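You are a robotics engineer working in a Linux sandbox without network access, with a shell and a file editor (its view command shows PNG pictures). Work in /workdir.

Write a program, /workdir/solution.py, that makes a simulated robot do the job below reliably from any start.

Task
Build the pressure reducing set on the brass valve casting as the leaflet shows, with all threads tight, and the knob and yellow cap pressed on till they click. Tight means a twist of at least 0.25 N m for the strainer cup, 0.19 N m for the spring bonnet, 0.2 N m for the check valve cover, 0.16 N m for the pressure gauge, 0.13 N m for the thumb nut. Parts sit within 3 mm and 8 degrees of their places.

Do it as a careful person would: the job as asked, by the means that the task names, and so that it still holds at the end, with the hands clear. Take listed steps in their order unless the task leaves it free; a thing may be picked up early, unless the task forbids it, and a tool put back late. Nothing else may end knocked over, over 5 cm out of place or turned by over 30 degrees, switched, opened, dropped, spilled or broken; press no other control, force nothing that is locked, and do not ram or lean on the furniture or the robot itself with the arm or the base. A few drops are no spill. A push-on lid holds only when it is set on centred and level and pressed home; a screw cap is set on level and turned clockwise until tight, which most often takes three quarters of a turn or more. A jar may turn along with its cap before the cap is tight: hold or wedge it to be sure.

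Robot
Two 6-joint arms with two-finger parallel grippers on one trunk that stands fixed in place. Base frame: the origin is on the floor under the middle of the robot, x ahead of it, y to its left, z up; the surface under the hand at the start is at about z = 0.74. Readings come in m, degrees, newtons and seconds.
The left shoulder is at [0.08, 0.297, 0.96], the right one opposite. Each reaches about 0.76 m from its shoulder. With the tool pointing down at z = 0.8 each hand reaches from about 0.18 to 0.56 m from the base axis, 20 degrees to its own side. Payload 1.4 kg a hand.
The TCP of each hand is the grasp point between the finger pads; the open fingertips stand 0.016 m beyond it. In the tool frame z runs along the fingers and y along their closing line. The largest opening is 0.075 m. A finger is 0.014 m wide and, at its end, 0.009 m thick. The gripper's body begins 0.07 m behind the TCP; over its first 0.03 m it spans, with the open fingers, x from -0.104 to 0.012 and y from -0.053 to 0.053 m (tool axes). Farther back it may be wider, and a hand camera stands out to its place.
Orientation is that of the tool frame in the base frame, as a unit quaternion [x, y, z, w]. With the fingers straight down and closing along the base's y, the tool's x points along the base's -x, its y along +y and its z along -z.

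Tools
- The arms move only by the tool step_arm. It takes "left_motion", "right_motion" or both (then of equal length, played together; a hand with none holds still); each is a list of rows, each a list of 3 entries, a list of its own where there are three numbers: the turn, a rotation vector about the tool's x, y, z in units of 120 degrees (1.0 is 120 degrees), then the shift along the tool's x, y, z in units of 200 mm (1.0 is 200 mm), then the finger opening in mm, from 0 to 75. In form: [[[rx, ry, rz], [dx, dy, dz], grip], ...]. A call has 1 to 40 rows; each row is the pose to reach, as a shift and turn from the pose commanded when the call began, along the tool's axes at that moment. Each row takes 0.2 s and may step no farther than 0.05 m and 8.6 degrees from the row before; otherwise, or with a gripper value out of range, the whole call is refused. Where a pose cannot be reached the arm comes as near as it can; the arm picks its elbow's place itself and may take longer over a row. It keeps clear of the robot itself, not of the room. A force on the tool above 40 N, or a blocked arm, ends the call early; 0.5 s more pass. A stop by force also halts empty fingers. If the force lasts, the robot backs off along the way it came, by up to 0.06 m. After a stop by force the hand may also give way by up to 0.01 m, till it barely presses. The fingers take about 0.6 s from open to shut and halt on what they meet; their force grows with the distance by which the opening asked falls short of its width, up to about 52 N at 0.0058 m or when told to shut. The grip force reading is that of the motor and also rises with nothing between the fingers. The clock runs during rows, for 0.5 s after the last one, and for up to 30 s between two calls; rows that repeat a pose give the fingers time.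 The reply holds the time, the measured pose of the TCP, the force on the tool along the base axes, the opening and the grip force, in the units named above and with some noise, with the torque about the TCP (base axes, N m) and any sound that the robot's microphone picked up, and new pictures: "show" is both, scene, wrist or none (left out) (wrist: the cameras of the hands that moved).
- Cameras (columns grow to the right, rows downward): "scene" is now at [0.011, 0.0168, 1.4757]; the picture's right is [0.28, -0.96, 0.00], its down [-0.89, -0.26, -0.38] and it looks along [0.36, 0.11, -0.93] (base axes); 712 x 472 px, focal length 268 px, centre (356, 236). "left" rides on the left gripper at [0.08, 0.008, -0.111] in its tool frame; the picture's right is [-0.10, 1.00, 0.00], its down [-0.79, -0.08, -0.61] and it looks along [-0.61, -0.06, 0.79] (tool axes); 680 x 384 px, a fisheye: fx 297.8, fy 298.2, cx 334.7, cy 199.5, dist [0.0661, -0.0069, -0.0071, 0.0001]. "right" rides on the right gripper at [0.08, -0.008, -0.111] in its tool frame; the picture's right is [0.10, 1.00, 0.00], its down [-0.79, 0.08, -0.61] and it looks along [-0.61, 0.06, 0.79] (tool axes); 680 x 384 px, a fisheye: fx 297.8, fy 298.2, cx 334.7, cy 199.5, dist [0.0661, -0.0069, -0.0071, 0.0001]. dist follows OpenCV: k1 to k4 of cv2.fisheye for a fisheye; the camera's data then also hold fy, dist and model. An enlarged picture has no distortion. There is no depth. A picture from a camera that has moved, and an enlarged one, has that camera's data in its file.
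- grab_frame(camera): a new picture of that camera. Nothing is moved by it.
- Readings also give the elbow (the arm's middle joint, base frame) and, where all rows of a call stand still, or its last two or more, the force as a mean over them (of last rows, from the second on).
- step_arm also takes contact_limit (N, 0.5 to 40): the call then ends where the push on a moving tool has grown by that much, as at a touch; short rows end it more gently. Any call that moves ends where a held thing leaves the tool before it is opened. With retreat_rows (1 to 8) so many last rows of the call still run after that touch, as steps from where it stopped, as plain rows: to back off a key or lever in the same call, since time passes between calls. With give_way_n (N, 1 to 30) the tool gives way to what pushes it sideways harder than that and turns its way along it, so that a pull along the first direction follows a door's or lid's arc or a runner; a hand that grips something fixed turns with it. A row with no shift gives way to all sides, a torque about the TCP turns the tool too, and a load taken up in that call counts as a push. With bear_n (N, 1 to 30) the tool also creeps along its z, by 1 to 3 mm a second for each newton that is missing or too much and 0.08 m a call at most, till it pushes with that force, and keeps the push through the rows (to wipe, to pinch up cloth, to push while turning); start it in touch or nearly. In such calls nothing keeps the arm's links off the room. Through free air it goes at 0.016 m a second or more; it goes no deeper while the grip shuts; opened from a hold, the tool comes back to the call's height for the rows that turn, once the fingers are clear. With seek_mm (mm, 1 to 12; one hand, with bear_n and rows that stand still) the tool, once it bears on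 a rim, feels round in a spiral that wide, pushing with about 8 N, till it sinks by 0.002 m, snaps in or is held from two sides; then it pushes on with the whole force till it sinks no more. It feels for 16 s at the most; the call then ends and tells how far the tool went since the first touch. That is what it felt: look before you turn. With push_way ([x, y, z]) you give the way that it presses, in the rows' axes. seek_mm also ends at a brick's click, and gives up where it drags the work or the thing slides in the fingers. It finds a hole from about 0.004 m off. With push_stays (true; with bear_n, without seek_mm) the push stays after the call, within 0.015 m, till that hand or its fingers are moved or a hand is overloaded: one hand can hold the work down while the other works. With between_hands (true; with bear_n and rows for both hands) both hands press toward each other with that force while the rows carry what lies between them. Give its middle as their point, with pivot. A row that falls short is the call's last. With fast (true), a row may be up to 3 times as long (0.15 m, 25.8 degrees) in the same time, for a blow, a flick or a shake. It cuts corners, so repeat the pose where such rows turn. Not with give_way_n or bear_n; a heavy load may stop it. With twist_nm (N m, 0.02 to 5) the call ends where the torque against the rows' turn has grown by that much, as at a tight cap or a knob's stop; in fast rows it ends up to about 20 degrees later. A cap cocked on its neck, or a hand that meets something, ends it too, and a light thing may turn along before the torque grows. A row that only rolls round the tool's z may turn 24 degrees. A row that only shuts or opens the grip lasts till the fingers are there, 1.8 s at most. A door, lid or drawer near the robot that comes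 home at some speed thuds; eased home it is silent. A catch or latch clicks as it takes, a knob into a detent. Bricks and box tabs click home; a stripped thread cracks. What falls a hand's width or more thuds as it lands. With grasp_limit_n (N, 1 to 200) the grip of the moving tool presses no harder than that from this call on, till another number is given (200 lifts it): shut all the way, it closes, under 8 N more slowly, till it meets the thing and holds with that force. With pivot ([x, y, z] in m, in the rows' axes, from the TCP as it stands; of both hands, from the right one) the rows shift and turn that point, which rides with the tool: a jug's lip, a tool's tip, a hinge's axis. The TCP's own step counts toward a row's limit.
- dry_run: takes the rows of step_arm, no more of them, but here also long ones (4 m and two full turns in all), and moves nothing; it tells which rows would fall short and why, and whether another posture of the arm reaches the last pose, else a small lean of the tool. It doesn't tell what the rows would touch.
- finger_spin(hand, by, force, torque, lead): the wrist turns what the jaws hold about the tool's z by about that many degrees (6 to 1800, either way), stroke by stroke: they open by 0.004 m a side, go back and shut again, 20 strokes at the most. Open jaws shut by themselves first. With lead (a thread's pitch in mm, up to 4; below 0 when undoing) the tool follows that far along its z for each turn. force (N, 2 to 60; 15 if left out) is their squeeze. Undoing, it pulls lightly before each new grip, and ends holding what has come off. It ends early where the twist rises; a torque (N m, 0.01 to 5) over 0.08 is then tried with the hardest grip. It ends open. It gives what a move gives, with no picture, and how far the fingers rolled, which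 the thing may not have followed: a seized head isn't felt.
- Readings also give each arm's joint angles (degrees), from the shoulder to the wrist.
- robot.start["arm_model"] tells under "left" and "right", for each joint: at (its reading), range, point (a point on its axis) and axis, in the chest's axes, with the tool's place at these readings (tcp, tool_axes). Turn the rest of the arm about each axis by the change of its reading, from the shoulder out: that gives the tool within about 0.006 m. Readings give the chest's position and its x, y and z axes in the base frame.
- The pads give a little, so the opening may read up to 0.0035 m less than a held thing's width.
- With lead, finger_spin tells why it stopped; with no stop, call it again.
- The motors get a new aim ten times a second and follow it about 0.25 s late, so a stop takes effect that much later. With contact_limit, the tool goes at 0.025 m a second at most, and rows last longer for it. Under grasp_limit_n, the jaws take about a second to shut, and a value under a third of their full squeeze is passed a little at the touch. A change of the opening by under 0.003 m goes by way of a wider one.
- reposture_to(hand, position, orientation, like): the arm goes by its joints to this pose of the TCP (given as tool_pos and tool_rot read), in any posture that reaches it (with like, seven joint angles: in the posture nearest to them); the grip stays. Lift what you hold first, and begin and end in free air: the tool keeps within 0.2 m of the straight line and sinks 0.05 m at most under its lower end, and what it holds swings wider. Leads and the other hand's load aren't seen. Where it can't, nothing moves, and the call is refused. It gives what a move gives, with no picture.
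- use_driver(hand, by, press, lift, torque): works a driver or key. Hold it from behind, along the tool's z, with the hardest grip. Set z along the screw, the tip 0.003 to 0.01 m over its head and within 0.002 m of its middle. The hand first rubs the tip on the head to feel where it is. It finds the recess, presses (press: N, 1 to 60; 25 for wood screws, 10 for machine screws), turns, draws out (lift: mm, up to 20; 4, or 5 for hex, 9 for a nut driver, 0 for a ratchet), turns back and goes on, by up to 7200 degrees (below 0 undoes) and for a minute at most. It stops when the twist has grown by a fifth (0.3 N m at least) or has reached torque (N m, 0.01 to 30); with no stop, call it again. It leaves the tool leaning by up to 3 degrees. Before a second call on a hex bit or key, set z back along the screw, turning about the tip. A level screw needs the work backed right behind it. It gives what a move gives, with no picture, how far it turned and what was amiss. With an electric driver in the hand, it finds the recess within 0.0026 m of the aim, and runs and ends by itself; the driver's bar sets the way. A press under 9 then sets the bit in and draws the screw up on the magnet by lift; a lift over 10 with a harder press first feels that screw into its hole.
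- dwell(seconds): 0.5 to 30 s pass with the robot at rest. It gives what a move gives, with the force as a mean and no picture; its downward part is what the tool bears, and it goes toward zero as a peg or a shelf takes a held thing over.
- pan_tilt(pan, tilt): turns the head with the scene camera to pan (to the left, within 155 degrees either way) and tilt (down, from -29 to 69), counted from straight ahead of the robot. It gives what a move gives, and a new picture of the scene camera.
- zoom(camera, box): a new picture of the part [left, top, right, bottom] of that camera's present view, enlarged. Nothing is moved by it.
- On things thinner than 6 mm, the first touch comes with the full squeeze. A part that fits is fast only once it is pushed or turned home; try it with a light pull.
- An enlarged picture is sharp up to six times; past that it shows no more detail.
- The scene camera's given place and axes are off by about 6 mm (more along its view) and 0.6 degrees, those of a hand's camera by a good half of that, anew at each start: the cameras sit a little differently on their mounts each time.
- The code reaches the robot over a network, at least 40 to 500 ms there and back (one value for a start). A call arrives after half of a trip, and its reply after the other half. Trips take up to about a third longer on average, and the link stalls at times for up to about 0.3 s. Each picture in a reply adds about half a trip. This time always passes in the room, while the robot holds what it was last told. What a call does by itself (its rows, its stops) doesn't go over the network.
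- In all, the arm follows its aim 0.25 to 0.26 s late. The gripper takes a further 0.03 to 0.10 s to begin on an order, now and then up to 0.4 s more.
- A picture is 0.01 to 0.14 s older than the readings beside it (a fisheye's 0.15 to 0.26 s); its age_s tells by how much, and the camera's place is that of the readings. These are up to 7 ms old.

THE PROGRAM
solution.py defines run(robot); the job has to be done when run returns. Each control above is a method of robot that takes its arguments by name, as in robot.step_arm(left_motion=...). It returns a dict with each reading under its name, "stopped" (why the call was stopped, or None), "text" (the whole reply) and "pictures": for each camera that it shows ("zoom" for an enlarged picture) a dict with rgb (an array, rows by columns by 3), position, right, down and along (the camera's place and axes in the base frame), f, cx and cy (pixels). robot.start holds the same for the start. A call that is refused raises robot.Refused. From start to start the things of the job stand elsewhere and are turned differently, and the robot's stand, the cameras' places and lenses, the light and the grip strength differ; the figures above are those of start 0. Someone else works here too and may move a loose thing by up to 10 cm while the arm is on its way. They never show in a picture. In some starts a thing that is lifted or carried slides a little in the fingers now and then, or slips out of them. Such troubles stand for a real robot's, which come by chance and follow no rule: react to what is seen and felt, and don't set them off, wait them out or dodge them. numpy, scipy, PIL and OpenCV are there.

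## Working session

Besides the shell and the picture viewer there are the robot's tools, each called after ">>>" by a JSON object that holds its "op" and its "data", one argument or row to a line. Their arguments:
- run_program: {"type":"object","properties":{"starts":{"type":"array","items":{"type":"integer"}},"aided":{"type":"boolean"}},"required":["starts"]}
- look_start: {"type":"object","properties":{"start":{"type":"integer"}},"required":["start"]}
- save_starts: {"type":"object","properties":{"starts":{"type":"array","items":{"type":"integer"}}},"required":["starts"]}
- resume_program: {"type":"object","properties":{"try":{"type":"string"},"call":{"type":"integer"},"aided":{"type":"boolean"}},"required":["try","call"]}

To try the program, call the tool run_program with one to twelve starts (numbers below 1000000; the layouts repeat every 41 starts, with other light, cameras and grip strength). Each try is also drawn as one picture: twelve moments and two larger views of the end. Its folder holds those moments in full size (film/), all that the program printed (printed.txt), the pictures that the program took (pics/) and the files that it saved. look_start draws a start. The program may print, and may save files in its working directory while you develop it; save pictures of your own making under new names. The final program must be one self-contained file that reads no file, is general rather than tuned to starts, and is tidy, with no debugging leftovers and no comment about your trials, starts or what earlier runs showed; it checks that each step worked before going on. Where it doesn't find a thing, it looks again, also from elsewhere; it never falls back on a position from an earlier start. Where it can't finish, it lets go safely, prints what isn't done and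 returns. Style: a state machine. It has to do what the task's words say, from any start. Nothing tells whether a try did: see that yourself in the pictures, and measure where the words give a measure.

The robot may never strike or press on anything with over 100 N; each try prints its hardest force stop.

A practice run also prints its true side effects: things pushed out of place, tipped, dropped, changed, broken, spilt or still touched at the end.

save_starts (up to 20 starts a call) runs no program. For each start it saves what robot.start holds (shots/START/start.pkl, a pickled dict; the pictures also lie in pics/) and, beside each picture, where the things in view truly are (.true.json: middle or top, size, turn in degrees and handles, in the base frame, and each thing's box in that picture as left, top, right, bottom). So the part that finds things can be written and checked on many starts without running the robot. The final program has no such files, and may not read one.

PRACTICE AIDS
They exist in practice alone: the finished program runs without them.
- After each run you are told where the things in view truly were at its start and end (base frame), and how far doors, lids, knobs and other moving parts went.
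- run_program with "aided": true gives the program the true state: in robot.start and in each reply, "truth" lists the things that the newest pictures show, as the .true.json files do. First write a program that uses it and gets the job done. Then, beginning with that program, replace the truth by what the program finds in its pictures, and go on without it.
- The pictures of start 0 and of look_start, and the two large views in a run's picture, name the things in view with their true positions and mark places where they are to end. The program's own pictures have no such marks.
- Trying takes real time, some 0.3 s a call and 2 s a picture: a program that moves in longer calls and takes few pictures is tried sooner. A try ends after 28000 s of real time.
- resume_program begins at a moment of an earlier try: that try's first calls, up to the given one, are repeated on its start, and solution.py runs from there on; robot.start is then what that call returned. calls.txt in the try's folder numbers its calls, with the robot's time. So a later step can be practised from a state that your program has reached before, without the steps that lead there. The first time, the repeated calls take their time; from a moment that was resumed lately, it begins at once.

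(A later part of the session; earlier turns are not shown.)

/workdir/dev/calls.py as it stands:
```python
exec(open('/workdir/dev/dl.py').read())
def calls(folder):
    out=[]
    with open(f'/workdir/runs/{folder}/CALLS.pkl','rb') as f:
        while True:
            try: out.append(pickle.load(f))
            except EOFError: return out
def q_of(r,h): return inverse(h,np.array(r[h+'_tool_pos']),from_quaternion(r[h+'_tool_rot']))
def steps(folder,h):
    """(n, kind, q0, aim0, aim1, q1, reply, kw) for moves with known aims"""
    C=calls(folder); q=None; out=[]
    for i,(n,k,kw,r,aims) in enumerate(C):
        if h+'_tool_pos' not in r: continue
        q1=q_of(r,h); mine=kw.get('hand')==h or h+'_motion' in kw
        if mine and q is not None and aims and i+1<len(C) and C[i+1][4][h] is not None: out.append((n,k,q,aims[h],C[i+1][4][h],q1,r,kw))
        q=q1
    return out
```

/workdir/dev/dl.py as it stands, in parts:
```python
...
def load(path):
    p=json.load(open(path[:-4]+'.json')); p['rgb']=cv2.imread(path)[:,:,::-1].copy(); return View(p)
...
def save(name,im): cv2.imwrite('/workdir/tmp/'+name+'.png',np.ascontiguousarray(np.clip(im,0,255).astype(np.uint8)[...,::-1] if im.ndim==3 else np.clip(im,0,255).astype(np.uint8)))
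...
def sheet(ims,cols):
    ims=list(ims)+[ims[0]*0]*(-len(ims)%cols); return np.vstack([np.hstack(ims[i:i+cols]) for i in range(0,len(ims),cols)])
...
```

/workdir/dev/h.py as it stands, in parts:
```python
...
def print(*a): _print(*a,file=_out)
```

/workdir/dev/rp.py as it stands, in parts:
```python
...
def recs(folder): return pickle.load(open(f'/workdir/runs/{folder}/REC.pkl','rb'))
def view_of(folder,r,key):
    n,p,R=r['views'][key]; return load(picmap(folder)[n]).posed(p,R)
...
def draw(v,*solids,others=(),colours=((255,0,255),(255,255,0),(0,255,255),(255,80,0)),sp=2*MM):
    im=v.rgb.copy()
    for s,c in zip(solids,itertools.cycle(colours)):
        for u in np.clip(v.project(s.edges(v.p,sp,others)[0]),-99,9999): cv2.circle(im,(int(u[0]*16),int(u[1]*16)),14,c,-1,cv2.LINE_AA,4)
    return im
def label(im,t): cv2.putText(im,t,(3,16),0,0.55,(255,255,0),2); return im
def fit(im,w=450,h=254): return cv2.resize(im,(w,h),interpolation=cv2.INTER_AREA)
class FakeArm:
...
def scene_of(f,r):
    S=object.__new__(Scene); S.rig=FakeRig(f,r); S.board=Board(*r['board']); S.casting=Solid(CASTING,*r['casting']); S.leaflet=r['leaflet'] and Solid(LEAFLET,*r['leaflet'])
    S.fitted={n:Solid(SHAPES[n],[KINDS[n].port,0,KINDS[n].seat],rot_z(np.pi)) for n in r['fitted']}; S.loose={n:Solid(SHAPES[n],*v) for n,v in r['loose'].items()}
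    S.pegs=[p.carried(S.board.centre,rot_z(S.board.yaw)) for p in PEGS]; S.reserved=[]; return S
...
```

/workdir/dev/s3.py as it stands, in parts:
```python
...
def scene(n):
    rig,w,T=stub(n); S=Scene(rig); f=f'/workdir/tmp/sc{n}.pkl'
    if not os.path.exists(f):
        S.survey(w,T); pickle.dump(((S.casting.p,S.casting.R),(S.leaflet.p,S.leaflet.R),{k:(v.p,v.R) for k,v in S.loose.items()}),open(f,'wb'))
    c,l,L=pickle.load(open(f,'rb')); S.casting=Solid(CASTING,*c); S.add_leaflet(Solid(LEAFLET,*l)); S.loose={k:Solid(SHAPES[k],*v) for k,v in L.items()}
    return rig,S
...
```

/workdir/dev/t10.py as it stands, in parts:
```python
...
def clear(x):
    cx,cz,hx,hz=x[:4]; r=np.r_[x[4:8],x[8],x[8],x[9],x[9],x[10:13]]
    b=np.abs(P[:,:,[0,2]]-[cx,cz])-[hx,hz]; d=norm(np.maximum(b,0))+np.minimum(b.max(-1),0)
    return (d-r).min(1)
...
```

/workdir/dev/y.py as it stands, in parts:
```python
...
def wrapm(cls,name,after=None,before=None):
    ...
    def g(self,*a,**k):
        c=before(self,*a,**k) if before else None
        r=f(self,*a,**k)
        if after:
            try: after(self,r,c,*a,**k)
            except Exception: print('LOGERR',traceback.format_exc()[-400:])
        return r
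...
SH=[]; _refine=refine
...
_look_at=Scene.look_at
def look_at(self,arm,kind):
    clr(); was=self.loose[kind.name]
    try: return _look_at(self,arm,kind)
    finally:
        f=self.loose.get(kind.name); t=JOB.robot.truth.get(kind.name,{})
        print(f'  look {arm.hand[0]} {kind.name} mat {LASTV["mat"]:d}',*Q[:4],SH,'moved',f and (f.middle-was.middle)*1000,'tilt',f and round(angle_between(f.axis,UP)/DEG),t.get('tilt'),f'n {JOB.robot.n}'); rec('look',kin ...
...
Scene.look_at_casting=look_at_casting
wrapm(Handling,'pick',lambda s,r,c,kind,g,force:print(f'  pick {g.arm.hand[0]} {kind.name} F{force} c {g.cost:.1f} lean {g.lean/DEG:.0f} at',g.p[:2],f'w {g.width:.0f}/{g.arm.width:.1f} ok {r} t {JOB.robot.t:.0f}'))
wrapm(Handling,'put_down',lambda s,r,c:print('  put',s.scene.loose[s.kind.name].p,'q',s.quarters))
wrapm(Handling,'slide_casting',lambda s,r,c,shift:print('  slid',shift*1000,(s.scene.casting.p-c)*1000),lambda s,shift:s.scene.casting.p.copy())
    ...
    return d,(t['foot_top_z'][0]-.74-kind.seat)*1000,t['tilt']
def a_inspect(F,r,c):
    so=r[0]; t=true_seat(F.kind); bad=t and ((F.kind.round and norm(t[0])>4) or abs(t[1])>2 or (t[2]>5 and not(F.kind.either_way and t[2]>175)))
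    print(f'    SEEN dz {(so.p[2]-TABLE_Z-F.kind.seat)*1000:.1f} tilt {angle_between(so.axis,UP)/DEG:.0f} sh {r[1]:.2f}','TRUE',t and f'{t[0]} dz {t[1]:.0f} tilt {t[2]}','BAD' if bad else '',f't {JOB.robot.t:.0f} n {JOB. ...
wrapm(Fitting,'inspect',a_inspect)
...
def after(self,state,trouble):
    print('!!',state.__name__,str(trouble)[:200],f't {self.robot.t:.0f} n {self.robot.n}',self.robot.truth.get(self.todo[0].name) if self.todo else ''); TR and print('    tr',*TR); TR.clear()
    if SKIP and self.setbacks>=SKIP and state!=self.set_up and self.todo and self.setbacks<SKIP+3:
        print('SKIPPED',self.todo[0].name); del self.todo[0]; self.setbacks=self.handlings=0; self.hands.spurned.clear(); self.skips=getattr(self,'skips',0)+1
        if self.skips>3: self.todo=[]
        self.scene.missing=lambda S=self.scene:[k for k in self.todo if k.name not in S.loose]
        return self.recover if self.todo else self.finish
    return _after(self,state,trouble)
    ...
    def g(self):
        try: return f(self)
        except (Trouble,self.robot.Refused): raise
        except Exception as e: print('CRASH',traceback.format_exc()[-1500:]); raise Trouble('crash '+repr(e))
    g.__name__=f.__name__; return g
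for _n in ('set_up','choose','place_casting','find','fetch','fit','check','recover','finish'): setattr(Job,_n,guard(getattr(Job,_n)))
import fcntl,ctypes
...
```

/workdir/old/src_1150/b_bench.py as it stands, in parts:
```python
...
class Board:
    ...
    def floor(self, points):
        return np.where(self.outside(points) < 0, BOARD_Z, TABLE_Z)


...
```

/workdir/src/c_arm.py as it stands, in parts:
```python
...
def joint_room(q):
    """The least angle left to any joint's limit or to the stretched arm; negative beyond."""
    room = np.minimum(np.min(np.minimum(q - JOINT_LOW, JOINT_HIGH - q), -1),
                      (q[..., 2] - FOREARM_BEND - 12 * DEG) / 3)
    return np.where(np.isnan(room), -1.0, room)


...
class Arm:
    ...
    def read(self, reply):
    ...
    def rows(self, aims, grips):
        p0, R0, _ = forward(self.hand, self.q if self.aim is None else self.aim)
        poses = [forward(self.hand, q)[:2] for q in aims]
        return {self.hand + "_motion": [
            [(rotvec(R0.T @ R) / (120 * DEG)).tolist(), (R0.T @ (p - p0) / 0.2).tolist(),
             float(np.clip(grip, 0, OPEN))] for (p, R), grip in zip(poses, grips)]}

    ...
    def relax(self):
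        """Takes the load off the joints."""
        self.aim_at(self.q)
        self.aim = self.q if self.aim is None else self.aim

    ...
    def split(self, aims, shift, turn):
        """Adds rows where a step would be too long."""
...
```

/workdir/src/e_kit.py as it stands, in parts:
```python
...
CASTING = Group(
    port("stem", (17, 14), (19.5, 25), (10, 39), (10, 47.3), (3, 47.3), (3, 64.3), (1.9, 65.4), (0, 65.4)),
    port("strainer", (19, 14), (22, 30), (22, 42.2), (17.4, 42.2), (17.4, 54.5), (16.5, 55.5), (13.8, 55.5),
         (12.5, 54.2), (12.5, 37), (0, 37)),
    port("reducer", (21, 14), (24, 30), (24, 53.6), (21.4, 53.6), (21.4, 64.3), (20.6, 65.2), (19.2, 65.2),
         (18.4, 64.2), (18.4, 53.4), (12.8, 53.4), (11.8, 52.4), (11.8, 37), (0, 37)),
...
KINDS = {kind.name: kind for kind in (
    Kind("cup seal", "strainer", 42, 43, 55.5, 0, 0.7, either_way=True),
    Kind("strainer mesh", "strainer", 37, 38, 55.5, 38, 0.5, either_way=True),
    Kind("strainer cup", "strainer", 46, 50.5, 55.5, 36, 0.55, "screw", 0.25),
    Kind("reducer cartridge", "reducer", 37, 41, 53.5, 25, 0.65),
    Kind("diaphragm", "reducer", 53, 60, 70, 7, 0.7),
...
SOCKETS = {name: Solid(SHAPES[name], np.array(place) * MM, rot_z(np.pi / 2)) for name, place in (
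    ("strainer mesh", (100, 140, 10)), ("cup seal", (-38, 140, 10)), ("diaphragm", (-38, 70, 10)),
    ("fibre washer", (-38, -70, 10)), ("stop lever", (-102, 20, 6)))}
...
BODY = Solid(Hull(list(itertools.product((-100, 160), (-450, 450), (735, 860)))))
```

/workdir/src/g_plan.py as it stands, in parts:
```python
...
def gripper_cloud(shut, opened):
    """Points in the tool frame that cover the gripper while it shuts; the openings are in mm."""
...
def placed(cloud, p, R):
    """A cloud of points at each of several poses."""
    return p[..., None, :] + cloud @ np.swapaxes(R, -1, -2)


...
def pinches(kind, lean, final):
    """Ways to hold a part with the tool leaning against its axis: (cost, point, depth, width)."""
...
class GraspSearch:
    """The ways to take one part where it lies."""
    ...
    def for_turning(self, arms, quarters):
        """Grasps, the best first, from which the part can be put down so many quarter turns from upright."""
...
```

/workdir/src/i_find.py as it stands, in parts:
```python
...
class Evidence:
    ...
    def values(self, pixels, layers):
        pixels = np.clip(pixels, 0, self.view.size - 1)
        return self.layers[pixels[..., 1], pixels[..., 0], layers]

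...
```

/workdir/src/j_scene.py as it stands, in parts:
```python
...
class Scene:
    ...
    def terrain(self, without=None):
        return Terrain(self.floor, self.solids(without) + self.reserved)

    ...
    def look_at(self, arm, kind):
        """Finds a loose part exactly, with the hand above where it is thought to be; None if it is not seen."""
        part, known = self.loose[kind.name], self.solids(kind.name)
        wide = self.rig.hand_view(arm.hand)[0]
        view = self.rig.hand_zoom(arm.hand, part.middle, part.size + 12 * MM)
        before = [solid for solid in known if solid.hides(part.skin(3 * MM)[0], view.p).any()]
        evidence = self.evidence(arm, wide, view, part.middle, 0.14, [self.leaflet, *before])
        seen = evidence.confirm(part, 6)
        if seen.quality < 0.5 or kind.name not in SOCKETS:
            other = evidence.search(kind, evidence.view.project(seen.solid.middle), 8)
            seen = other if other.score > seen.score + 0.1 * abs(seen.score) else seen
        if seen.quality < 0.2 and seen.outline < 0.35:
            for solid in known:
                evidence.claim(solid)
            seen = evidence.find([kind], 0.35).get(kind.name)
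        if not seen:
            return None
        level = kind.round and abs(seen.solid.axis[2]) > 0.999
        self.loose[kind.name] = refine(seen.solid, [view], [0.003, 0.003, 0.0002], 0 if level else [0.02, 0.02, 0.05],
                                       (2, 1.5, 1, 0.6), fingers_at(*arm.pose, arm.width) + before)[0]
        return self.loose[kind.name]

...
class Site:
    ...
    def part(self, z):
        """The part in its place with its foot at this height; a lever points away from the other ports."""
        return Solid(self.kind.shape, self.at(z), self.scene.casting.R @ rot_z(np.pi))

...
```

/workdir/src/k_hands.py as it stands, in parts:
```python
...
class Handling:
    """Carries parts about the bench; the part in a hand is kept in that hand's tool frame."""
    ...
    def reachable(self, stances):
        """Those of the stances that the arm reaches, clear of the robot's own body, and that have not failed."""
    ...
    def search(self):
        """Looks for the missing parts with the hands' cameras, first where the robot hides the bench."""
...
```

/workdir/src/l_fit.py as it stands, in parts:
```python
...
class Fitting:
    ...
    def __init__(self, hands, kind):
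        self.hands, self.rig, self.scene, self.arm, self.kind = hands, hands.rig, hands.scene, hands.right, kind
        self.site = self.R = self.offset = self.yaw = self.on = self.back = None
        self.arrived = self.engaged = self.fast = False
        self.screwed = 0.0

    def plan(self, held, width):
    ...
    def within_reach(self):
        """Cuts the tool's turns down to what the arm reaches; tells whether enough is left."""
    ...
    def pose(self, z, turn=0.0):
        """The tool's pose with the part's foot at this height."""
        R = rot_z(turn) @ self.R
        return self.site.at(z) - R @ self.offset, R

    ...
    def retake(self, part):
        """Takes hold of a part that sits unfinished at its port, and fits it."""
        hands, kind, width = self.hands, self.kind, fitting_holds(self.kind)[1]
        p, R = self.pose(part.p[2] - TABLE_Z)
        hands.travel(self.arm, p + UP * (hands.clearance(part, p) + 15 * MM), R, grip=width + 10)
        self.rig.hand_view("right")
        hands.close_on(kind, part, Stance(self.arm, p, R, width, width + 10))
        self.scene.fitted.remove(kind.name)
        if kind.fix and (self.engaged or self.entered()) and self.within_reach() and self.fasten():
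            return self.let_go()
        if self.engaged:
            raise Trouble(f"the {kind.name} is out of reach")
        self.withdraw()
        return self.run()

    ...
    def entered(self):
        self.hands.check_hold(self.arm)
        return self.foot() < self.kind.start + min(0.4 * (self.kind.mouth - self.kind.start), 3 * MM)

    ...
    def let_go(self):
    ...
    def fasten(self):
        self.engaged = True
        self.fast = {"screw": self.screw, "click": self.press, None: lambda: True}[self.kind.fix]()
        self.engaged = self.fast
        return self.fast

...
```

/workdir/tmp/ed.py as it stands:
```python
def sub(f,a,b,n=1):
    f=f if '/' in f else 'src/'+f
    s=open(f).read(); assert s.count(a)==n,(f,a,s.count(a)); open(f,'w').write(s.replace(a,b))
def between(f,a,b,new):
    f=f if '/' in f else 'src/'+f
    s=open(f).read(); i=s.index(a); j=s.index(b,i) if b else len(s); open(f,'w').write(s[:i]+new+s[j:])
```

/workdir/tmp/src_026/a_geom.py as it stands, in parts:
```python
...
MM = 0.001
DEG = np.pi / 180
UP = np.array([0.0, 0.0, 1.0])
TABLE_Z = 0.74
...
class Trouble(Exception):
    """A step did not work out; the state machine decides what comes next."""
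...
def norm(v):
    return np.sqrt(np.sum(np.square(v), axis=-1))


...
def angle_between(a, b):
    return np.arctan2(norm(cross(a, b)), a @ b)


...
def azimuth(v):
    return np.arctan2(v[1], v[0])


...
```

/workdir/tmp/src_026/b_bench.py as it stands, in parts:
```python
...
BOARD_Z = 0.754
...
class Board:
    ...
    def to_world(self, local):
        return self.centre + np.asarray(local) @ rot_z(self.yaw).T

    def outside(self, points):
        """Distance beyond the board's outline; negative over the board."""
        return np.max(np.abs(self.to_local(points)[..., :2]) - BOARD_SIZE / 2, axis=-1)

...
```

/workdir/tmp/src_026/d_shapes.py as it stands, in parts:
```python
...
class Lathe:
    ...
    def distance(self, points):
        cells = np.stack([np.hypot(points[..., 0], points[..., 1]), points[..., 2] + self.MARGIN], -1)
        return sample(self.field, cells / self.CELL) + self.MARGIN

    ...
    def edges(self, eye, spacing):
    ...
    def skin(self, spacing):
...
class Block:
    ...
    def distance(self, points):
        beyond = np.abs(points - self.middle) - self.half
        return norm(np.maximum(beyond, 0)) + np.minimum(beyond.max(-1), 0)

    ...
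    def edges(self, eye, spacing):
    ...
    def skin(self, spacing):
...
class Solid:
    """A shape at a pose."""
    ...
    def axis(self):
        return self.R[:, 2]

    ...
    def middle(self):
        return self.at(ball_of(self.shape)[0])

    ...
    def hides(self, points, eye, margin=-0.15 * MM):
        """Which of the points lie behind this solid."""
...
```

```bash
cd /workdir; python3 - <<'E'
exec(open('tmp/ed.py').read())
f='l_fit.py'
sub(f,'''        if kind.fix and (self.engaged or self.entered()) and self.within_reach() and self.fasten():
            return self.let_go()
        if self.engaged:
            raise Trouble(f"the {kind.name} is out of reach")
''','''        if kind.fix and (self.engaged or self.entered()) and self.fasten():
            return self.let_go()
''')
sub(f,'''        self.screwed = 0.0
        self.arm.relax()''','''        self.screwed, self.engaged, self.fast = 0.0, False, False
        self.arm.relax()''')
sub(f,'''        self.engaged = self.fast
        return self.fast''','''        return self.fast''')
f='dev/y.py'
sub(f,'''    try: return _look_at(self,arm,kind)
    finally:
        f=self.loose.get(kind.name); t=''','''    f=None
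    try: f=_look_at(self,arm,kind); return f
    finally:
        t=''')
sub(f,"lambda s,r,c,kind,g,force:print(f'  pick {g.arm.hand[0]} {kind.name} F{force} c","lambda s,r,c,kind,g:print(f'  pick {g.arm.hand[0]} {kind.name} c")
sub(f,'''def a_inspect(F,r,c):
    so=r[0]; t=''','''def a_inspect(F,so,c,*a):
    n=len(np.arange(F.kind.seat,F.kind.mouth+2*MM,3*MM)); t=''')
sub(f,'''print(f'    SEEN dz {(so.p[2]-TABLE_Z-F.kind.seat)*1000:.1f} tilt {angle_between(so.axis,UP)/DEG:.0f} sh {r[1]:.2f}',''','''print('    SEEN',so and f'dz {(so.p[2]-TABLE_Z-F.kind.seat)*1000:.1f} tilt {angle_between(so.axis,UP)/DEG:.0f}',f'sh {max(SH[-n:]):.2f}',''')
sub(f,"'fit','check','recover'","'fit','check','revisit','advance','recover'")
sub(f,"wrapm(Handling,'put_down'","""wrapm(Handling,'close_on',lambda s,r,c,kind,part,g:print('    closed at',(g.arm.pose[0]-g.p)*1000))
wrapm(Fitting,'retake',None,lambda F,part:print('    RETAKE'))
wrapm(Handling,'put_down'""")
sub(f,"print('SKIPPED',self.todo[0].name); del","print('SKIPPED',self.todo[0].name); self.fitting=None; del")
E
ls runs/026_start1 runs/026_start1/film | head -50; cat runs/026_start1/printed.txt | head; cat dev/go6.sh go6.sh 2>/dev/null; cat dev/dl.py; ls dev
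```

```text
runs/026_start1:
CALLS.pkl
OUT.txt
REC.pkl
calls.txt
film
film.png
pics
printed.txt
solution.py

runs/026_start1/film:
00_0s.png
01_62s.png
02_151s.png
03_240s.png
04_468s.png
05_705s.png
06_916s.png
07_1093s.png
08_1446s.png
09_1780s.png
10_2307s.png
11_2462s.png
rm -f tmp/m.png tmp/n.png; (python3 dev/p6.py m 0 1 2 3 4 5 6 7 8 9 > tmp/a.txt 2>&1 &  python3 dev/p6.py n 10 11 12 13 14 15 16 17 18 19 > tmp/b.txt 2>&1; wait); cat tmp/a.txt tmp/b.txt | sed 's/np.float[0-9]*//g; s/leaflet.*\] -*[0-9.]* \[/[/' | grep -v '^$'
"""dev loader: executes the src modules into one namespace"""
import glob, json, pickle, os, sys, time
os.environ.setdefault('OMP_NUM_THREADS','1'); os.environ.setdefault('OPENBLAS_NUM_THREADS','1')
for _f in sorted(glob.glob('/workdir/src/[a-z]_*.py')):
    exec(compile(open(_f).read(),_f,'exec'))
np.set_printoptions(precision=2,suppress=True,linewidth=200)
def load(path):
    p=json.load(open(path[:-4]+'.json')); p['rgb']=cv2.imread(path)[:,:,::-1].copy(); return View(p)
def survey_dir(s):
    return '/workdir/runs/005_start1' if s==1 else (f'/workdir/runs/006_start{s}' if 2<=s<=9 else f'/workdir/runs/007_start{s}')
def tiles(s): return [load(f) for f in sorted(glob.glob(survey_dir(s)+'/pics/*zoom.png'))[:12]]
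def truth(s): return {o['name']:o for o in json.load(open(f'/workdir/shots/{s}/pics/000_scene.true.json'))['things']}
def save(name,im): cv2.imwrite('/workdir/tmp/'+name+'.png',np.ascontiguousarray(np.clip(im,0,255).astype(np.uint8)[...,::-1] if im.ndim==3 else np.clip(im,0,255).astype(np.uint8)))
def crop(view,centre,half,size=300,pts=None,label=None):
    c=view.project(np.array(centre)); k=size/(2*half*view.scale(np.array(centre)))
    M=np.array([[k,0,size/2-k*c[0]],[0,k,size/2-k*c[1]]]); im=cv2.warpAffine(view.rgb,M,(size,size),flags=cv2.INTER_CUBIC)
    if pts is not None:
        for u in np.clip((view.project(pts)-c)*k+size/2,-99,9999): cv2.circle(im,(int(u[0]*16),int(u[1]*16)),10,(255,0,255),-1,cv2.LINE_AA,4)
    if label: cv2.putText(im,label,(2,12),0,0.4,(255,255,0),1)
    return im
def sheet(ims,cols):
    ims=list(ims)+[ims[0]*0]*(-len(ims)%cols); return np.vstack([np.hstack(ims[i:i+cols]) for i in range(0,len(ims),cols)])
def best_tile(T,X): return max(T,key=lambda v:np.min(np.minimum(v.project(np.array(X)),v.size-v.project(np.array(X)))))
def plot(series,w=330,h=250,title=''):
    im=np.full((h,w,3),255,np.uint8); A=np.concatenate([np.c_[x,y] for x,y in series]); lo,hi=A.min(0),A.max(0); hi=hi+1e-9
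    f=lambda x,y:np.c_[30+(np.asarray(x)-lo[0])/(hi[0]-lo[0])*(w-40),h-20-(np.asarray(y)-lo[1])/(hi[1]-lo[1])*(h-40)].astype(np.int32)
    cv2.polylines(im,[f([lo[0],hi[0]],[0,0]),f([0,0],[lo[1],hi[1]])],False,(200,200,200))
    for k,(x,y) in enumerate(series):
        c=[(200,0,0),(0,0,220),(0,150,0),(200,0,200),(0,150,150),(0,0,0)][k%6]; cv2.polylines(im,[f(x,y)],False,c,1,cv2.LINE_AA)
        for u in f(x,y): cv2.circle(im,tuple(map(int,u)),2,c,-1)
    for t,u in ((f'{hi[1]:.2f} {title}',(2,12)),(f'{lo[1]:.2f}',(2,h-22)),(f'{lo[0]:.2f}',(25,h-5)),(f'{hi[0]:.2f}',(w-45,h-5))): cv2.putText(im,t,u,0,0.4,(0,0,0),1)
    return im
def use(n): exec(compile(open(f'/workdir/dev/{n}.py').read().split("\nif __name__")[0],n,'exec'),globals())
base0.py
cal0.pkl
cal1.pkl
cal10.pkl
cal11.pkl
cal12.pkl
cal13.pkl
cal14.pkl
cal15.pkl
cal16.pkl
cal17.pkl
cal18.pkl
cal19.pkl
cal2.pkl
cal3.pkl
cal4.pkl
cal5.pkl
cal6.pkl
cal7.pkl
cal8.pkl
cal9.pkl
calls.py
dl.py
fake.py
go6.sh
h.py
m1.py
m2.py
m3.py
m4.py
m5.py
m6.py
m7.py
m8.py
n1.py
p0.py
p1.py
p2.py
p3.py
p4.py
p5.py
p6.py
p7.py
p8.py
p9.py
rp.py
s1.py
s2.py
s3.py
s4.py
s5.py
show.py
sum.py
t1.py
t10.py
t11.py
t12.py
t13.py
t14.py
t15.py
t16.py
t17.py
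t2.py
t3.py
t4.py
t5.py
t6.py
t7.py
t8.py
t9.py
vis0.py
x_asm.py
x_close.py
x_dry.py
x_fric.py
x_fric2.py
x_fric3.py
x_fric4.py
x_fric5.py
x_r.py
x_touch.py
y.py
z.py
```

```bash
cd /workdir; cat > dev/u1.py <<'E'
"""replays all look_at calls of some runs"""
exec(open('/workdir/dev/rp.py').read())
Q=[]
for _n in ('confirm','search'):
    def w(f):
        def g(self,*a,**k): r=f(self,*a,**k); Q.append(r); return r
        return g
    setattr(Evidence,_n,w(getattr(Evidence,_n)))
for f in sys.argv[1:]:
    out=[]
    for r in recs(f):
        if r['tag']!='look': continue
        S=scene_of(f,r); k=KINDS[r['kind']]; old=S.loose.get(k.name); S.loose[k.name]=Solid(k.shape,*r['was']); Q.clear()
        arm=FakeArm(r['hand'],*r['arms'][r['hand']]); new=S.look_at(arm,k); q=max(Q[:2],key=lambda s:s.quality)
        d=new and old and norm(new.middle-old.middle)*1000
        if not new or not old or d>0.7 or q.quality<0.35: out.append(f"n{r['n']} {k.name} q{q.quality:.2f} c{q.colour:.2f} o{q.outline:.2f} old {bool(old)} new {bool(new)} d {d and round(d,1)}")
    print(f,*out,sep='\n   ',flush=True)
E
(python3 dev/u1.py 026_start{0,1,2,3,8} > tmp/a.txt 2>&1 & python3 dev/u1.py 026_start{11,13,15,16,19} > tmp/b.txt 2>&1; wait); cat tmp/a.txt tmp/b.txt
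```

```text
026_start0
026_start1
   n183 strainer cup q0.45 c0.16 o0.42 old False new True d None
   n237 strainer cup q0.00 c-1.49 o-0.28 old True new True d 0.0
   n1651 stop lever q0.60 c0.53 o0.41 old True new True d 7.7
026_start2
   n517 spring plate q0.00 c0.00 o0.00 old False new False d None
   n545 spring plate q0.00 c0.00 o0.00 old False new False d None
   n573 spring plate q0.00 c0.00 o0.00 old False new False d None
   n601 spring plate q0.00 c0.00 o0.00 old False new False d None
026_start3
   n971 check valve q0.51 c-0.13 o0.66 old False new True d None
026_start8
   n1294 test point cap q0.96 c1.09 o0.56 old True new True d 1.7
026_start11
   n785 check valve cover q0.07 c-0.23 o0.10 old False new False d None
026_start13
026_start15
026_start16
   n416 slip ring q0.00 c-1.50 o-0.28 old True new True d 0.0
   n993 pressure gauge q0.35 c1.02 o0.21 old True new True d 0.0
026_start19
```

```bash
cd /workdir; (python3 dev/s4.py 0 1 2 3 4 5 6 7 8 9 > tmp/a.txt 2>&1 & python3 dev/s4.py 10 11 12 13 14 15 16 17 18 19 > tmp/b.txt 2>&1; wait); cat tmp/a.txt tmp/b.txt
```

```text
0 shift False 1.0
Traceback (most recent call last):
  File "/workdir/dev/s4.py", line 15, in <module>
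    del S.loose[name]; S.fitted[name]=Solid(k.shape,[k.port,0,k.seat],rot_z(np.pi))
                       ~~~~~~~~^^^^^^
TypeError: list indices must be integers or slices, not str
10 shift False 0.9
Traceback (most recent call last):
  File "/workdir/dev/s4.py", line 15, in <module>
    del S.loose[name]; S.fitted[name]=Solid(k.shape,[k.port,0,k.seat],rot_z(np.pi))
                       ~~~~~~~~^^^^^^
TypeError: list indices must be integers or slices, not str
```

```bash
cd /workdir; sed -i 's/S.fitted\[name\]=Solid(k.shape,\[k.port,0,k.seat\],rot_z(np.pi))/S.fitted.append(name)/' dev/s4.py; rm -f tmp/m.png; cat > dev/u2.py <<'E'
exec(open('/workdir/dev/rp.py').read())
ims=[]
for a in sys.argv[1:]:
    f,n=a.split(':'); r=[r for r in recs(f) if r['tag']=='look' and r['n']==int(n)][0]
    S=scene_of(f,r); k=KINDS[r['kind']]; old=S.loose.get(k.name); S.loose[k.name]=Solid(k.shape,*r['was'])
    arm=FakeArm(r['hand'],*r['arms'][r['hand']]); new=S.look_at(arm,k); v=view_of(f,r,'zoom')
    print(a,r['truth'].get(k.name),old and old.middle*1000,new and new.middle*1000)
    ims.append(label(fit(draw(v,*[s for s in (old,new) if s]),600,339),a))
save('m',sheet(ims,2))
E
python3 dev/u2.py 026_start1:1651 026_start8:1294 026_start11:785 026_start3:971; (python3 dev/s4.py 0 1 2 3 4 5 6 7 8 9 > tmp/a.txt 2>&1 & python3 dev/s4.py 10 11 12 13 14 15 16 17 18 19 > tmp/b.txt 2>&1; wait); cat tmp/a.txt tmp/b.txt
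```

```text
026_start1:1651 {'name': 'stop lever', 'centre': [0.35, 0.224, 0.766], 'size': [0.065, 0.017, 0.012], 'yaw': -90.0, 'tilt': 0, 'foot_top_z': [0.76, 0.772]} [358.61 225.72 765.7 ] [358.47 222.52 758.7 ]
026_start8:1294 {'name': 'test point cap', 'centre': [0.409, -0.049, 0.748], 'size': [0.016, 0.016, 0.017], 'yaw': -165.0, 'tilt': 0, 'foot_top_z': [0.74, 0.757]} [414.73 -46.32 748.48] [414.92 -46.11 750.16]
026_start11:785 {'name': 'check valve cover', 'centre': [0.192, 0.27, 0.753], 'size': [0.032, 0.032, 0.027], 'yaw': 85.0, 'tilt': 0, 'foot_top_z': [0.74, 0.767]} None None
026_start3:971 {'name': 'check valve', 'centre': [0.181, 0.297, 0.75], 'size': [0.02, 0.02, 0.036], 'yaw': 90.0, 'tilt': 90, 'foot_top_z': [0.74, 0.76]} None [183.52 282.04 752.81]
0 shift False 1.5
     seal:l0(2) T4 mesh:l0(1) T6 cup:l0(0)[240] T6 cart:l0(2) T5 diap:l0(2) ring:r0(4) spri:l0(0) T4 plat:F bonn:r1(2)[240] T18 knob:l0(4) T5 wash:l0(2) valv:F cove:l0(1)[70] cap:F gaug:l0(1)[170] leve:l0(4) nut:l0(1)[175]
1 shift False 0.5
     seal:l0(2) mesh:l0(1) T3 cup:l0(2)[240] T10 cart:l0(1) T3 diap:l0(2) ring:l0(1) spri:l0(0) plat:F bonn:l0(1)[240] T6 knob:l0(1) wash:l0(3) valv:l0(1) cove:F[105] cap:l0(2) T5 gaug:F[95] leve:l0(2) nut:r0(4)[130]
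2 shift False 0.3
     seal:l0(2) mesh:l0(0) cup:l0(1)[245] T3 cart:l0(1) diap:F ring:F spri:F plat:l0(4) T6 bonn:F[245] knob:F wash:F valv:F cove:F[100] cap:F gaug:F[240] leve:F nut:F[155]
3 shift (array([55.,  0.,  0.]), []) 0.2
     seal:l0(2) mesh:l0(0) cup:l0(1)[245] T4 cart:l0(3) T4 diap:l0(2) T3 ring:l0(2) spri:F plat:l0(2) bonn:l0(0)[240] knob:F wash:F valv:l1(6) T12 cove:l0(1)[80] [] cap:NONE T49 gaug:F[185] leve:l0(4) nut:F[165]
4 shift False 0.2
     seal:l0(2) mesh:l0(1) cup:l0(1)[240] cart:l0(4) diap:l0(2) ring:F spri:l0(0) plat:l0(2) bonn:r1(2)[240] knob:l0(1) wash:l0(2) valv:l0(1) cove:F[85] cap:F gaug:F[180] leve:l0(2) nut:l0(3)[160]
5 shift (array([-72.44, -19.41,   0.  ]), []) 0.7
     seal:l0(2) mesh:l0(3) T5 cup:l0(2)[240] cart:l0(6) diap:l0(2) ring:r0(6) spri:l0(5) T8 plat:l0(9) bonn:l0(1)[240] knob:l0(1) wash:l0(3) valv:l1(3) cove:l0(2)/5[65] cap:l0(1) gaug:F[230] leve:l0(4) nut:l0(5)[175]
6 shift False 0.4
     seal:l0(2) mesh:l0(1) cup:l0(1)[240] cart:l0(1) diap:l0(2) ring:F spri:l0(0) plat:l0(4) bonn:l0(0)[240] knob:F wash:l0(2) valv:l0(2) cove:r0(4)[85] cap:l0(1) gaug:F[235] leve:l0(4) nut:F[155]
7 shift False 0.4
     seal:l0(2) mesh:l0(1) T4 cup:l0(4)[240] T6 cart:l0(1) diap:l0(2) ring:r0(7) spri:F plat:F bonn:l0(1)[240] knob:F wash:l0(3) valv:r0(4) cove:F[100] cap:l0(8) gaug:F[75] leve:l0(4) nut:l0(2)[140]
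8 shift False 0.2
     seal:l0(3) mesh:l0(3) cup:l0(1)[240] cart:l0(6) diap:l0(2) ring:r0(3) spri:F plat:l0(4) bonn:l0(1)[240] knob:l1(7) wash:l0(3) valv:F cove:r0(5)[75] cap:F gaug:F[175] leve:l0(4) nut:F[170]
9 shift False 0.2
     seal:l0(2) mesh:l0(1) cup:l0(1)[240] cart:F diap:l0(2) ring:l0(4) spri:l0(0) plat:F bonn:l0(0)[240] knob:r0(3) wash:F valv:F cove:l1(4)[100] T4 cap:F gaug:l0(3)[200] leve:l0(2) nut:F[140]
10 shift False 0.7
     seal:l0(3) T3 mesh:l0(1) cup:l1(3)[245] T16 cart:l0(1) T3 diap:l0(2) ring:l0(2) spri:F plat:F bonn:l0(0)[245] T4 knob:F wash:F valv:F cove:r0(4)[95] T6 cap:F gaug:F[190] leve:l0(4) nut:l0(1)[160]
11 shift False 0.2
     seal:l0(2) mesh:l0(0) cup:l0(1)[240] cart:F diap:l0(2) ring:F spri:F plat:l0(2) bonn:l0(0)[245] knob:F wash:F valv:F cove:l0(3)[85] T4 cap:F gaug:l0(1)[190] T6 leve:l0(2)
12 shift False 0.5
     seal:l0(2) mesh:l0(1) cup:r1(1)[245] cart:l0(1) diap:l0(2) ring:F spri:l0(1) plat:l0(2) bonn:l0(0)[250] knob:F wash:F valv:F cove:l0(2)[95] cap:F gaug:F[200] leve:l0(4) nut:F[160]
13 shift (array([-62.79, -16.82,   0.  ]), []) 0.9
     seal:l0(2) mesh:l0(1) cup:l1(4)[240] T5 cart:l1(1) diap:l0(2) ring:l0(7) T4 spri:l0(0) plat:F bonn:l0(1)[240] knob:F wash:l0(3) valv:l0(1) cove:l0(1)[105] cap:l0(1) gaug:F[210] leve:l0(4) nut:F[130]
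14 shift False 0.4
     seal:l0(2) mesh:l0(3) T5 cup:l0(4)[245] T8 cart:l0(1) diap:l0(2) ring:F spri:F plat:F bonn:l0(1)[245] knob:l0(1) wash:F valv:l0(1) cove:r1(2)[90] T6 cap:l0(6) T4 gaug:F[190] leve:l0(4) nut:r0(5)[150] T17
15 shift (array([-75.,   0.,   0.]), []) 1.0
     seal:l0(2) mesh:l0(3) cup:l0(0)[240] cart:l1(1) diap:l0(2) ring:l0(6) spri:l0(1) T4 plat:F bonn:r0(6)[240] T16 knob:l0(3) wash:l0(3) valv:F cove:l0(1)[105] cap:l0(1) gaug:F[205] leve:l0(4)/7 nut:l0(2)[130]
16 shift False 0.2
     seal:l0(2) mesh:l0(1) cup:l0(0)[245] cart:l0(1) diap:l0(2) ring:l0(2) spri:F plat:F bonn:l0(0)[245] knob:F wash:F valv:F cove:F[105] cap:l0(1) gaug:l1(6)[210] T4 leve:l0(4) nut:l0(1)[140] T3
17 shift False 0.6
     seal:l0(2) mesh:l0(1) cup:l0(4)[245] cart:l0(1) diap:l0(2) ring:l0(2) spri:F plat:l0(2) T3 bonn:l0(0)[245] knob:l0(2) wash:l0(3) valv:l0(1) cove:l0(1)[105] cap:l0(4) T4 gaug:F[210] leve:l0(4) nut:F[140]
18 shift False 0.6
     seal:l0(2) mesh:l0(1) T4 cup:l0(1)[240] cart:F diap:l0(2) T4 ring:l0(5) T3 spri:l0(1) plat:F bonn:r0(2)[235] knob:l0(2) wash:l0(2) valv:l0(1) cove:F[70] cap:l0(2) gaug:l0(3)[240] leve:l0(2) nut:F[165]
19 shift (array([-65.,   0.,   0.]), []) 0.4
     seal:l0(2) mesh:l0(3) cup:l0(1)[245] cart:l0(5) diap:l0(2) ring:F spri:l0(4) plat:r0(5) bonn:l0(6)[240] knob:F wash:F valv:F cove:F[105] cap:l0(5) gaug:F[240] leve:l0(4)/6 nut:F[70]
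```

View /workdir/tmp/m.png

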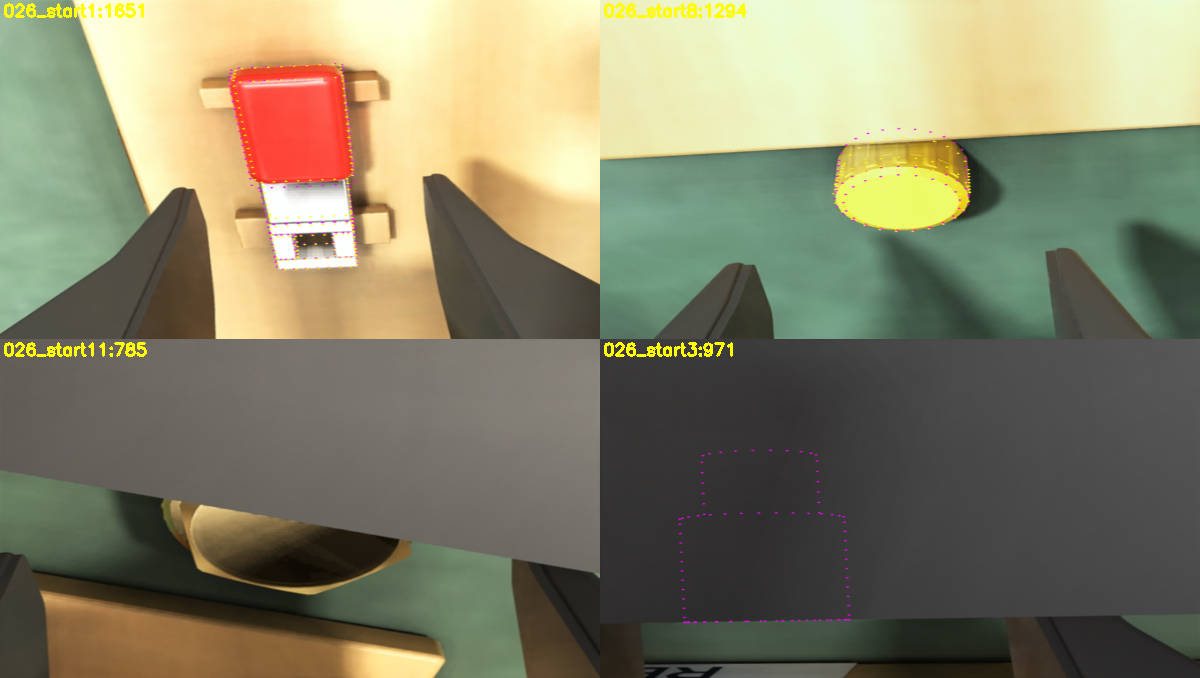

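```bash
cd /workdir; python3 - <<'E'
exec(open('tmp/ed.py').read())
f='j_scene.py'
sub(f,'''        if seen.quality < 0.5 or kind.name not in SOCKETS:
''','''        on_peg = kind.name in SOCKETS and part.axis[2] > 0.99 and part.p[2] > BOARD_Z + 4 * MM
        if seen.quality < 0.25 or not on_peg:
''')
sub(f,'''        if not seen:
            return None''','''        if not seen or seen.shown < 0.5:
            return None''')
sub('dev/u1.py','or q.quality<0.35:','or q.quality<0.35 or q.shown<0.75:')
sub('dev/u1.py','o{q.outline:.2f} old','o{q.outline:.2f} s{q.shown:.2f} old')
E
(python3 dev/u1.py 026_start{0,1,2,3,8} > tmp/a.txt 2>&1 & python3 dev/u1.py 026_start{11,13,15,16,19} > tmp/b.txt 2>&1; wait); cat tmp/a.txt tmp/b.txt
cat > dev/u3.py <<'E'
exec(open("/workdir/dev/s4.py").read().split("for n in map")[0])
for n in range(20):
    rig,S=scene(n); print(n,{k:(v.middle[:2]*1000).round().tolist() for k,v in S.loose.items() if v.middle[0]<0.225},'board x',round(S.board.to_world([-.132,0,0])[0]*1000))
E
python3 dev/u3.py
```

```text
026_start0
026_start1
   n183 strainer cup q0.45 c0.16 o0.42 s1.00 old False new True d None
   n237 strainer cup q0.00 c-1.49 o-0.28 s1.00 old True new True d 0.0
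   n1651 stop lever q0.49 c0.58 o0.33 s0.43 old True new False d None
026_start2
   n517 spring plate q0.00 c0.00 o0.00 s0.00 old False new False d None
   n545 spring plate q0.00 c0.00 o0.00 s0.00 old False new False d None
   n573 spring plate q0.00 c0.00 o0.00 s0.00 old False new False d None
   n601 spring plate q0.00 c0.00 o0.00 s0.00 old False new False d None
   n1145 stop lever q0.50 c0.27 o0.43 s0.50 old True new True d 0.0
026_start3
   n971 check valve q0.51 c-0.13 o0.66 s0.21 old False new False d None
026_start8
   n1294 test point cap q0.96 c1.09 o0.56 s1.00 old True new True d 1.7
   n1434 stop lever q0.49 c0.54 o0.34 s0.40 old True new False d None
026_start11
   n785 check valve cover q0.07 c-0.23 o0.10 s0.62 old False new False d None
026_start13
   n245 strainer cup q0.47 c1.25 o0.28 s0.60 old True new True d 0.0
   n1664 stop lever q0.42 c0.45 o0.31 s0.42 old True new False d None
026_start15
   n698 spring bonnet q0.60 c1.14 o0.35 s0.57 old True new True d 0.0
026_start16
   n416 slip ring q0.00 c-1.50 o-0.28 s1.00 old True new True d 0.0
   n993 pressure gauge q0.35 c1.02 o0.21 s0.95 old True new True d 0.0
026_start19
0 {} board x 266
1 {} board x 328
2 {'check valve cover': [222.0, -261.0], 'pressure gauge': [220.0, 39.0], 'spring plate': [192.0, 186.0]} board x 218
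3 {'reducer cartridge': [203.0, 260.0], 'test point cap': [212.0, 116.0], 'check valve': [179.0, 299.0]} board x 219
4 {} board x 324
5 {} board x 363
6 {} board x 272
7 {} board x 325
8 {} board x 374
9 {} board x 319
10 {} board x 272
11 {'check valve cover': [194.0, 265.0]} board x 221
12 {} board x 270
13 {} board x 319
14 {} board x 368
15 {} board x 375
16 {} board x 270
17 {} board x 320
18 {} board x 323
19 {} board x 373
```

```bash
cd /workdir; python3 - <<'E'
exec(open('tmp/ed.py').read())
f='j_scene.py'
sub(f,'''        before = [solid for solid in known if solid.hides(part.skin(3 * MM)[0], view.p).any()]
''','''        edges = part.edges(view.p, 2 * MM)[0]
        before = [solid for solid in known if solid.hides(edges, view.p).mean() > 0.06]
''')
sub(f,'seen.shown < 0.5:','seen.shown < 0.35:')
E
(python3 dev/u1.py 026_start{0,1,2,3,8} > tmp/a.txt 2>&1 & python3 dev/u1.py 026_start{11,13,15,16,19} > tmp/b.txt 2>&1; wait); cat tmp/a.txt tmp/b.txt
cat > dev/u3.py <<'E'
exec(open("/workdir/dev/s4.py").read().split("for n in map")[0])
rig,S=scene(3); k=KINDS['test point cap']; H=Handling(rig,S); part=S.loose[k.name]
S.casting=Solid(CASTING,S.casting.p+[.055,0,0],S.casting.R)
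for n in list(KINDS)[:13]: S.loose.pop(n); S.fitted.append(n)
print(part.p*1000,part.axis,S.board.outside(part.p)*1000,S.board.yaw/DEG,{n:(v.middle*1000).round() for n,v in S.loose.items()})
for body in (1,0):
    if not body: S.floor[S.floor>.85]=.74
    G=GraspSearch(k,part,S.terrain(k.name))
    for g in itertools.islice(G.for_turning(rig.arms.values(),0),6): print(body,g.arm.hand,round(g.cost,1),round(g.lean/DEG),g.p*1000,round(azimuth(-g.R[:,0])/DEG),g.width,g.opening,bool(next(H.reachable([g]),None)))
print([(round(c,1),p[2]*1000,d*1000,w*1000) for c,p,d,w in pinches(k,0.0,False)])
E
python3 dev/u3.py; grep -A8 '== test point' runs/026_start3/OUT.txt | cut -c1-200
```

```text
026_start0
026_start1
   n183 strainer cup q0.45 c0.16 o0.42 s1.00 old False new True d None
   n237 strainer cup q0.00 c-1.49 o-0.28 s1.00 old True new True d 0.0
   n1651 stop lever q0.64 c0.78 o0.38 s0.62 old True new True d 0.0
026_start2
   n517 spring plate q0.00 c0.00 o0.00 s0.00 old False new False d None
   n545 spring plate q0.00 c0.00 o0.00 s0.00 old False new False d None
   n573 spring plate q0.00 c0.00 o0.00 s0.00 old False new False d None
   n601 spring plate q0.00 c0.00 o0.00 s0.00 old False new False d None
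   n1145 stop lever q0.57 c0.26 o0.49 s0.66 old True new True d 0.0
026_start3
   n971 check valve q0.51 c-0.13 o0.66 s0.21 old False new False d None
026_start8
   n1294 test point cap q0.96 c1.09 o0.56 s1.00 old True new True d 1.7
   n1434 stop lever q0.71 c0.77 o0.43 s0.59 old True new True d 0.0
026_start11
   n785 check valve cover q0.07 c-0.23 o0.10 s0.62 old False new False d None
026_start13
   n245 strainer cup q0.47 c1.25 o0.28 s0.60 old True new True d 0.0
   n1664 stop lever q0.57 c0.62 o0.38 s0.62 old True new True d 0.0
026_start15
   n698 spring bonnet q0.60 c1.14 o0.35 s0.57 old True new True d 0.0
026_start16
   n416 slip ring q0.00 c-1.50 o-0.28 s1.00 old True new True d 0.0
   n993 pressure gauge q0.31 c0.96 o0.18 s1.00 old True new True d 0.0
026_start19
[212.28 115.94 740.  ] [0. 0. 1.] 8.897871346675245 0.9791875432149317 {'stop lever': array([248., 278., 766.]), 'test point cap': array([212., 116., 748.]), 'pressure gauge': array([368.,  15., 761.]), 'thumb nut': array([ 381., -101.,  747.])}
0 right 5.8 -12 [213.84 115.94 761.34] 180 16 30 True
0 right 5.8 -12 [213.84 115.94 761.34] 180 16 32 True
0 right 6.7 -12 [213.84 115.94 761.34] 180 16 24 True
0 right 7.3 0 [212.28 115.94 759.5 ] 180 16 30 False
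0 right 7.3 0 [212.28 115.94 759.5 ] 180 16 32 False
0 right 7.6 0 [212.28 115.94 761.5 ] 180 16 30 False
[(np.float64(0.2), np.float64(8.0), np.float64(9.000000000000002), np.float64(16.199949506975855)), (np.float64(0.3), np.float64(8.0), np.float64(5.0), np.float64(16.199949506975855)), (np.float64(0.5), np.float64(2.0), np.float64(5.0), np.float64(16.199949506975855)), (np.float64(0.5), np.float64(2.0), np.float64(9.000000000000002), np.float64(16.199949506975855)), (np.float64(0.7), np.float64(14.0), np.float64(9.000000000000002), np.float64(16.199949506975855)), (np.float64(0.9), np.float64(6.0), np.float64(2.0), np.float64(16.199949506975855)), (np.float64(1.1), np.float64(14.0), np.float64(5.0), np.float64(16.199949506975855))]
```

```bash
cd /workdir; cat dev/x_dry.py | head -40; grep -l "x_dry\|dry" runs/*/printed.txt | head; ls runs | sed 's/_start.*//' | uniq | tr '\n' ' '
```

```text
def run(robot):
    robot=Counted(robot); L=[]; rng=np.random.default_rng(0); shown=0
    for hand in ('left','right'):
        arm=Arm(robot,hand); s=SIDE[hand]; other='left' if hand=='right' else 'right'
        Arm(robot,other).play_path([inverse(other,np.array([0.1,-0.6*s,1.0]),tool_down(-60*DEG*s))],fast=True) if hand=='left' else a0.play_path([inverse(other,np.array([0.1,-0.6*s,1.0]),tool_down(-60*DEG*s))],fast=True)
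        if hand=='right': arm=Arm(robot,hand); arm.read(robot.last); arm.lag=np.zeros(6)
        arm.play_path([inverse(hand,np.array([0.36,0.25*s,0.95]),tool_down(0))],fast=True); a0=arm
        p0,R0,_=forward(hand,arm.q+arm.lag); n=0
        while n<220:
            p=np.array([rng.uniform(.1,.36),s*rng.uniform(-.1,.55),rng.uniform(.76,.95)]); R=rot_z(rng.uniform(-3.2,3.2))@rot([0,rng.choice([0,0,rng.uniform(-.8,.8)]),0])@DOWN
            q=inverse(hand,p,R)
            if joint_room(q)<(-8*DEG if n%4==0 else 1*DEG): continue
            n+=1; rows=[]
            for k in range(1,7):
                pp,RR,_=forward(hand,arm.q+(q-arm.q)*k/6); rows.append([(rotvec(R0.T@RR)/(120*DEG)).tolist(),(R0.T@(pp-p0)/0.2).tolist(),75])
            try: r=robot.dry_run(**{hand+'_motion':rows})
            except Exception as e: r={'text':'REFUSED '+str(e)}
            L.append((hand,p,R,q,r['text']))
            if n<5 and hand=='left': print(list(r),r['text'][:500])
    pickle.dump(L,open('L.pkl','wb')); print(robot.n,robot.t)
002 003 004 005 006 007 008 009 010 011 012 013 014 015 016 017 018 019 020 021 022 023 024 025 026 
```

View /workdir/runs/026_start3/film/03_240s.png

```text
The path /workdir/runs/026_start3/film/03_240s.png does not exist. Please provide a valid path.
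```

```bash
cd /workdir; rm -f tmp/m.png; ls runs/*/L.pkl; python3 - <<'E'
exec(open('/workdir/dev/rp.py').read())
L=pickle.load(open(glob.glob('runs/*/L.pkl')[0],'rb')); import collections
cloud=gripper_cloud(0,75); rows=[]
for hand,p,R,q,t in L:
    if joint_room(q)<0: continue
    X=placed(cloud,p,R); pen=-BODY.distance(X).min(); low=X[X[:,2]<.86]
    bad=bool(re.search(r'fall short: row[\d, ]*6',t))
    if pen>-.01: rows.append((round(pen*1000),round(low[:,0].min()*1000) if len(low) else 999,round(X[:,0].min()*1000),round(X[X[:,0].argmin(),1]*1000),bad))
for r in sorted(rows,key=lambda r:r[1])[::2]: print(r,end=' ')
fs=sorted(glob.glob('runs/026_start3/film/*.png')); save('m',sheet([cv2.imread(f)[:,:,::-1] for f in (fs[0],fs[3])],2))
E
```

```text
runs/010_start1/L.pkl
runs/010_start2/L.pkl
runs/011_start1/L.pkl
runs/011_start3/L.pkl
runs/013_start1/L.pkl
runs/013_start4/L.pkl
runs/015_start1/L.pkl
runs/018_start1/L.pkl
runs/018_start3/L.pkl
runs/019_start1/L.pklTraceback (most recent call last):
  File "<stdin>", line 4, in <module>
ValueError: not enough values to unpack (expected 5, got 3)
```

View /workdir/tmp/m.png

```text
The path /workdir/tmp/m.png does not exist. Please provide a valid path.
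```

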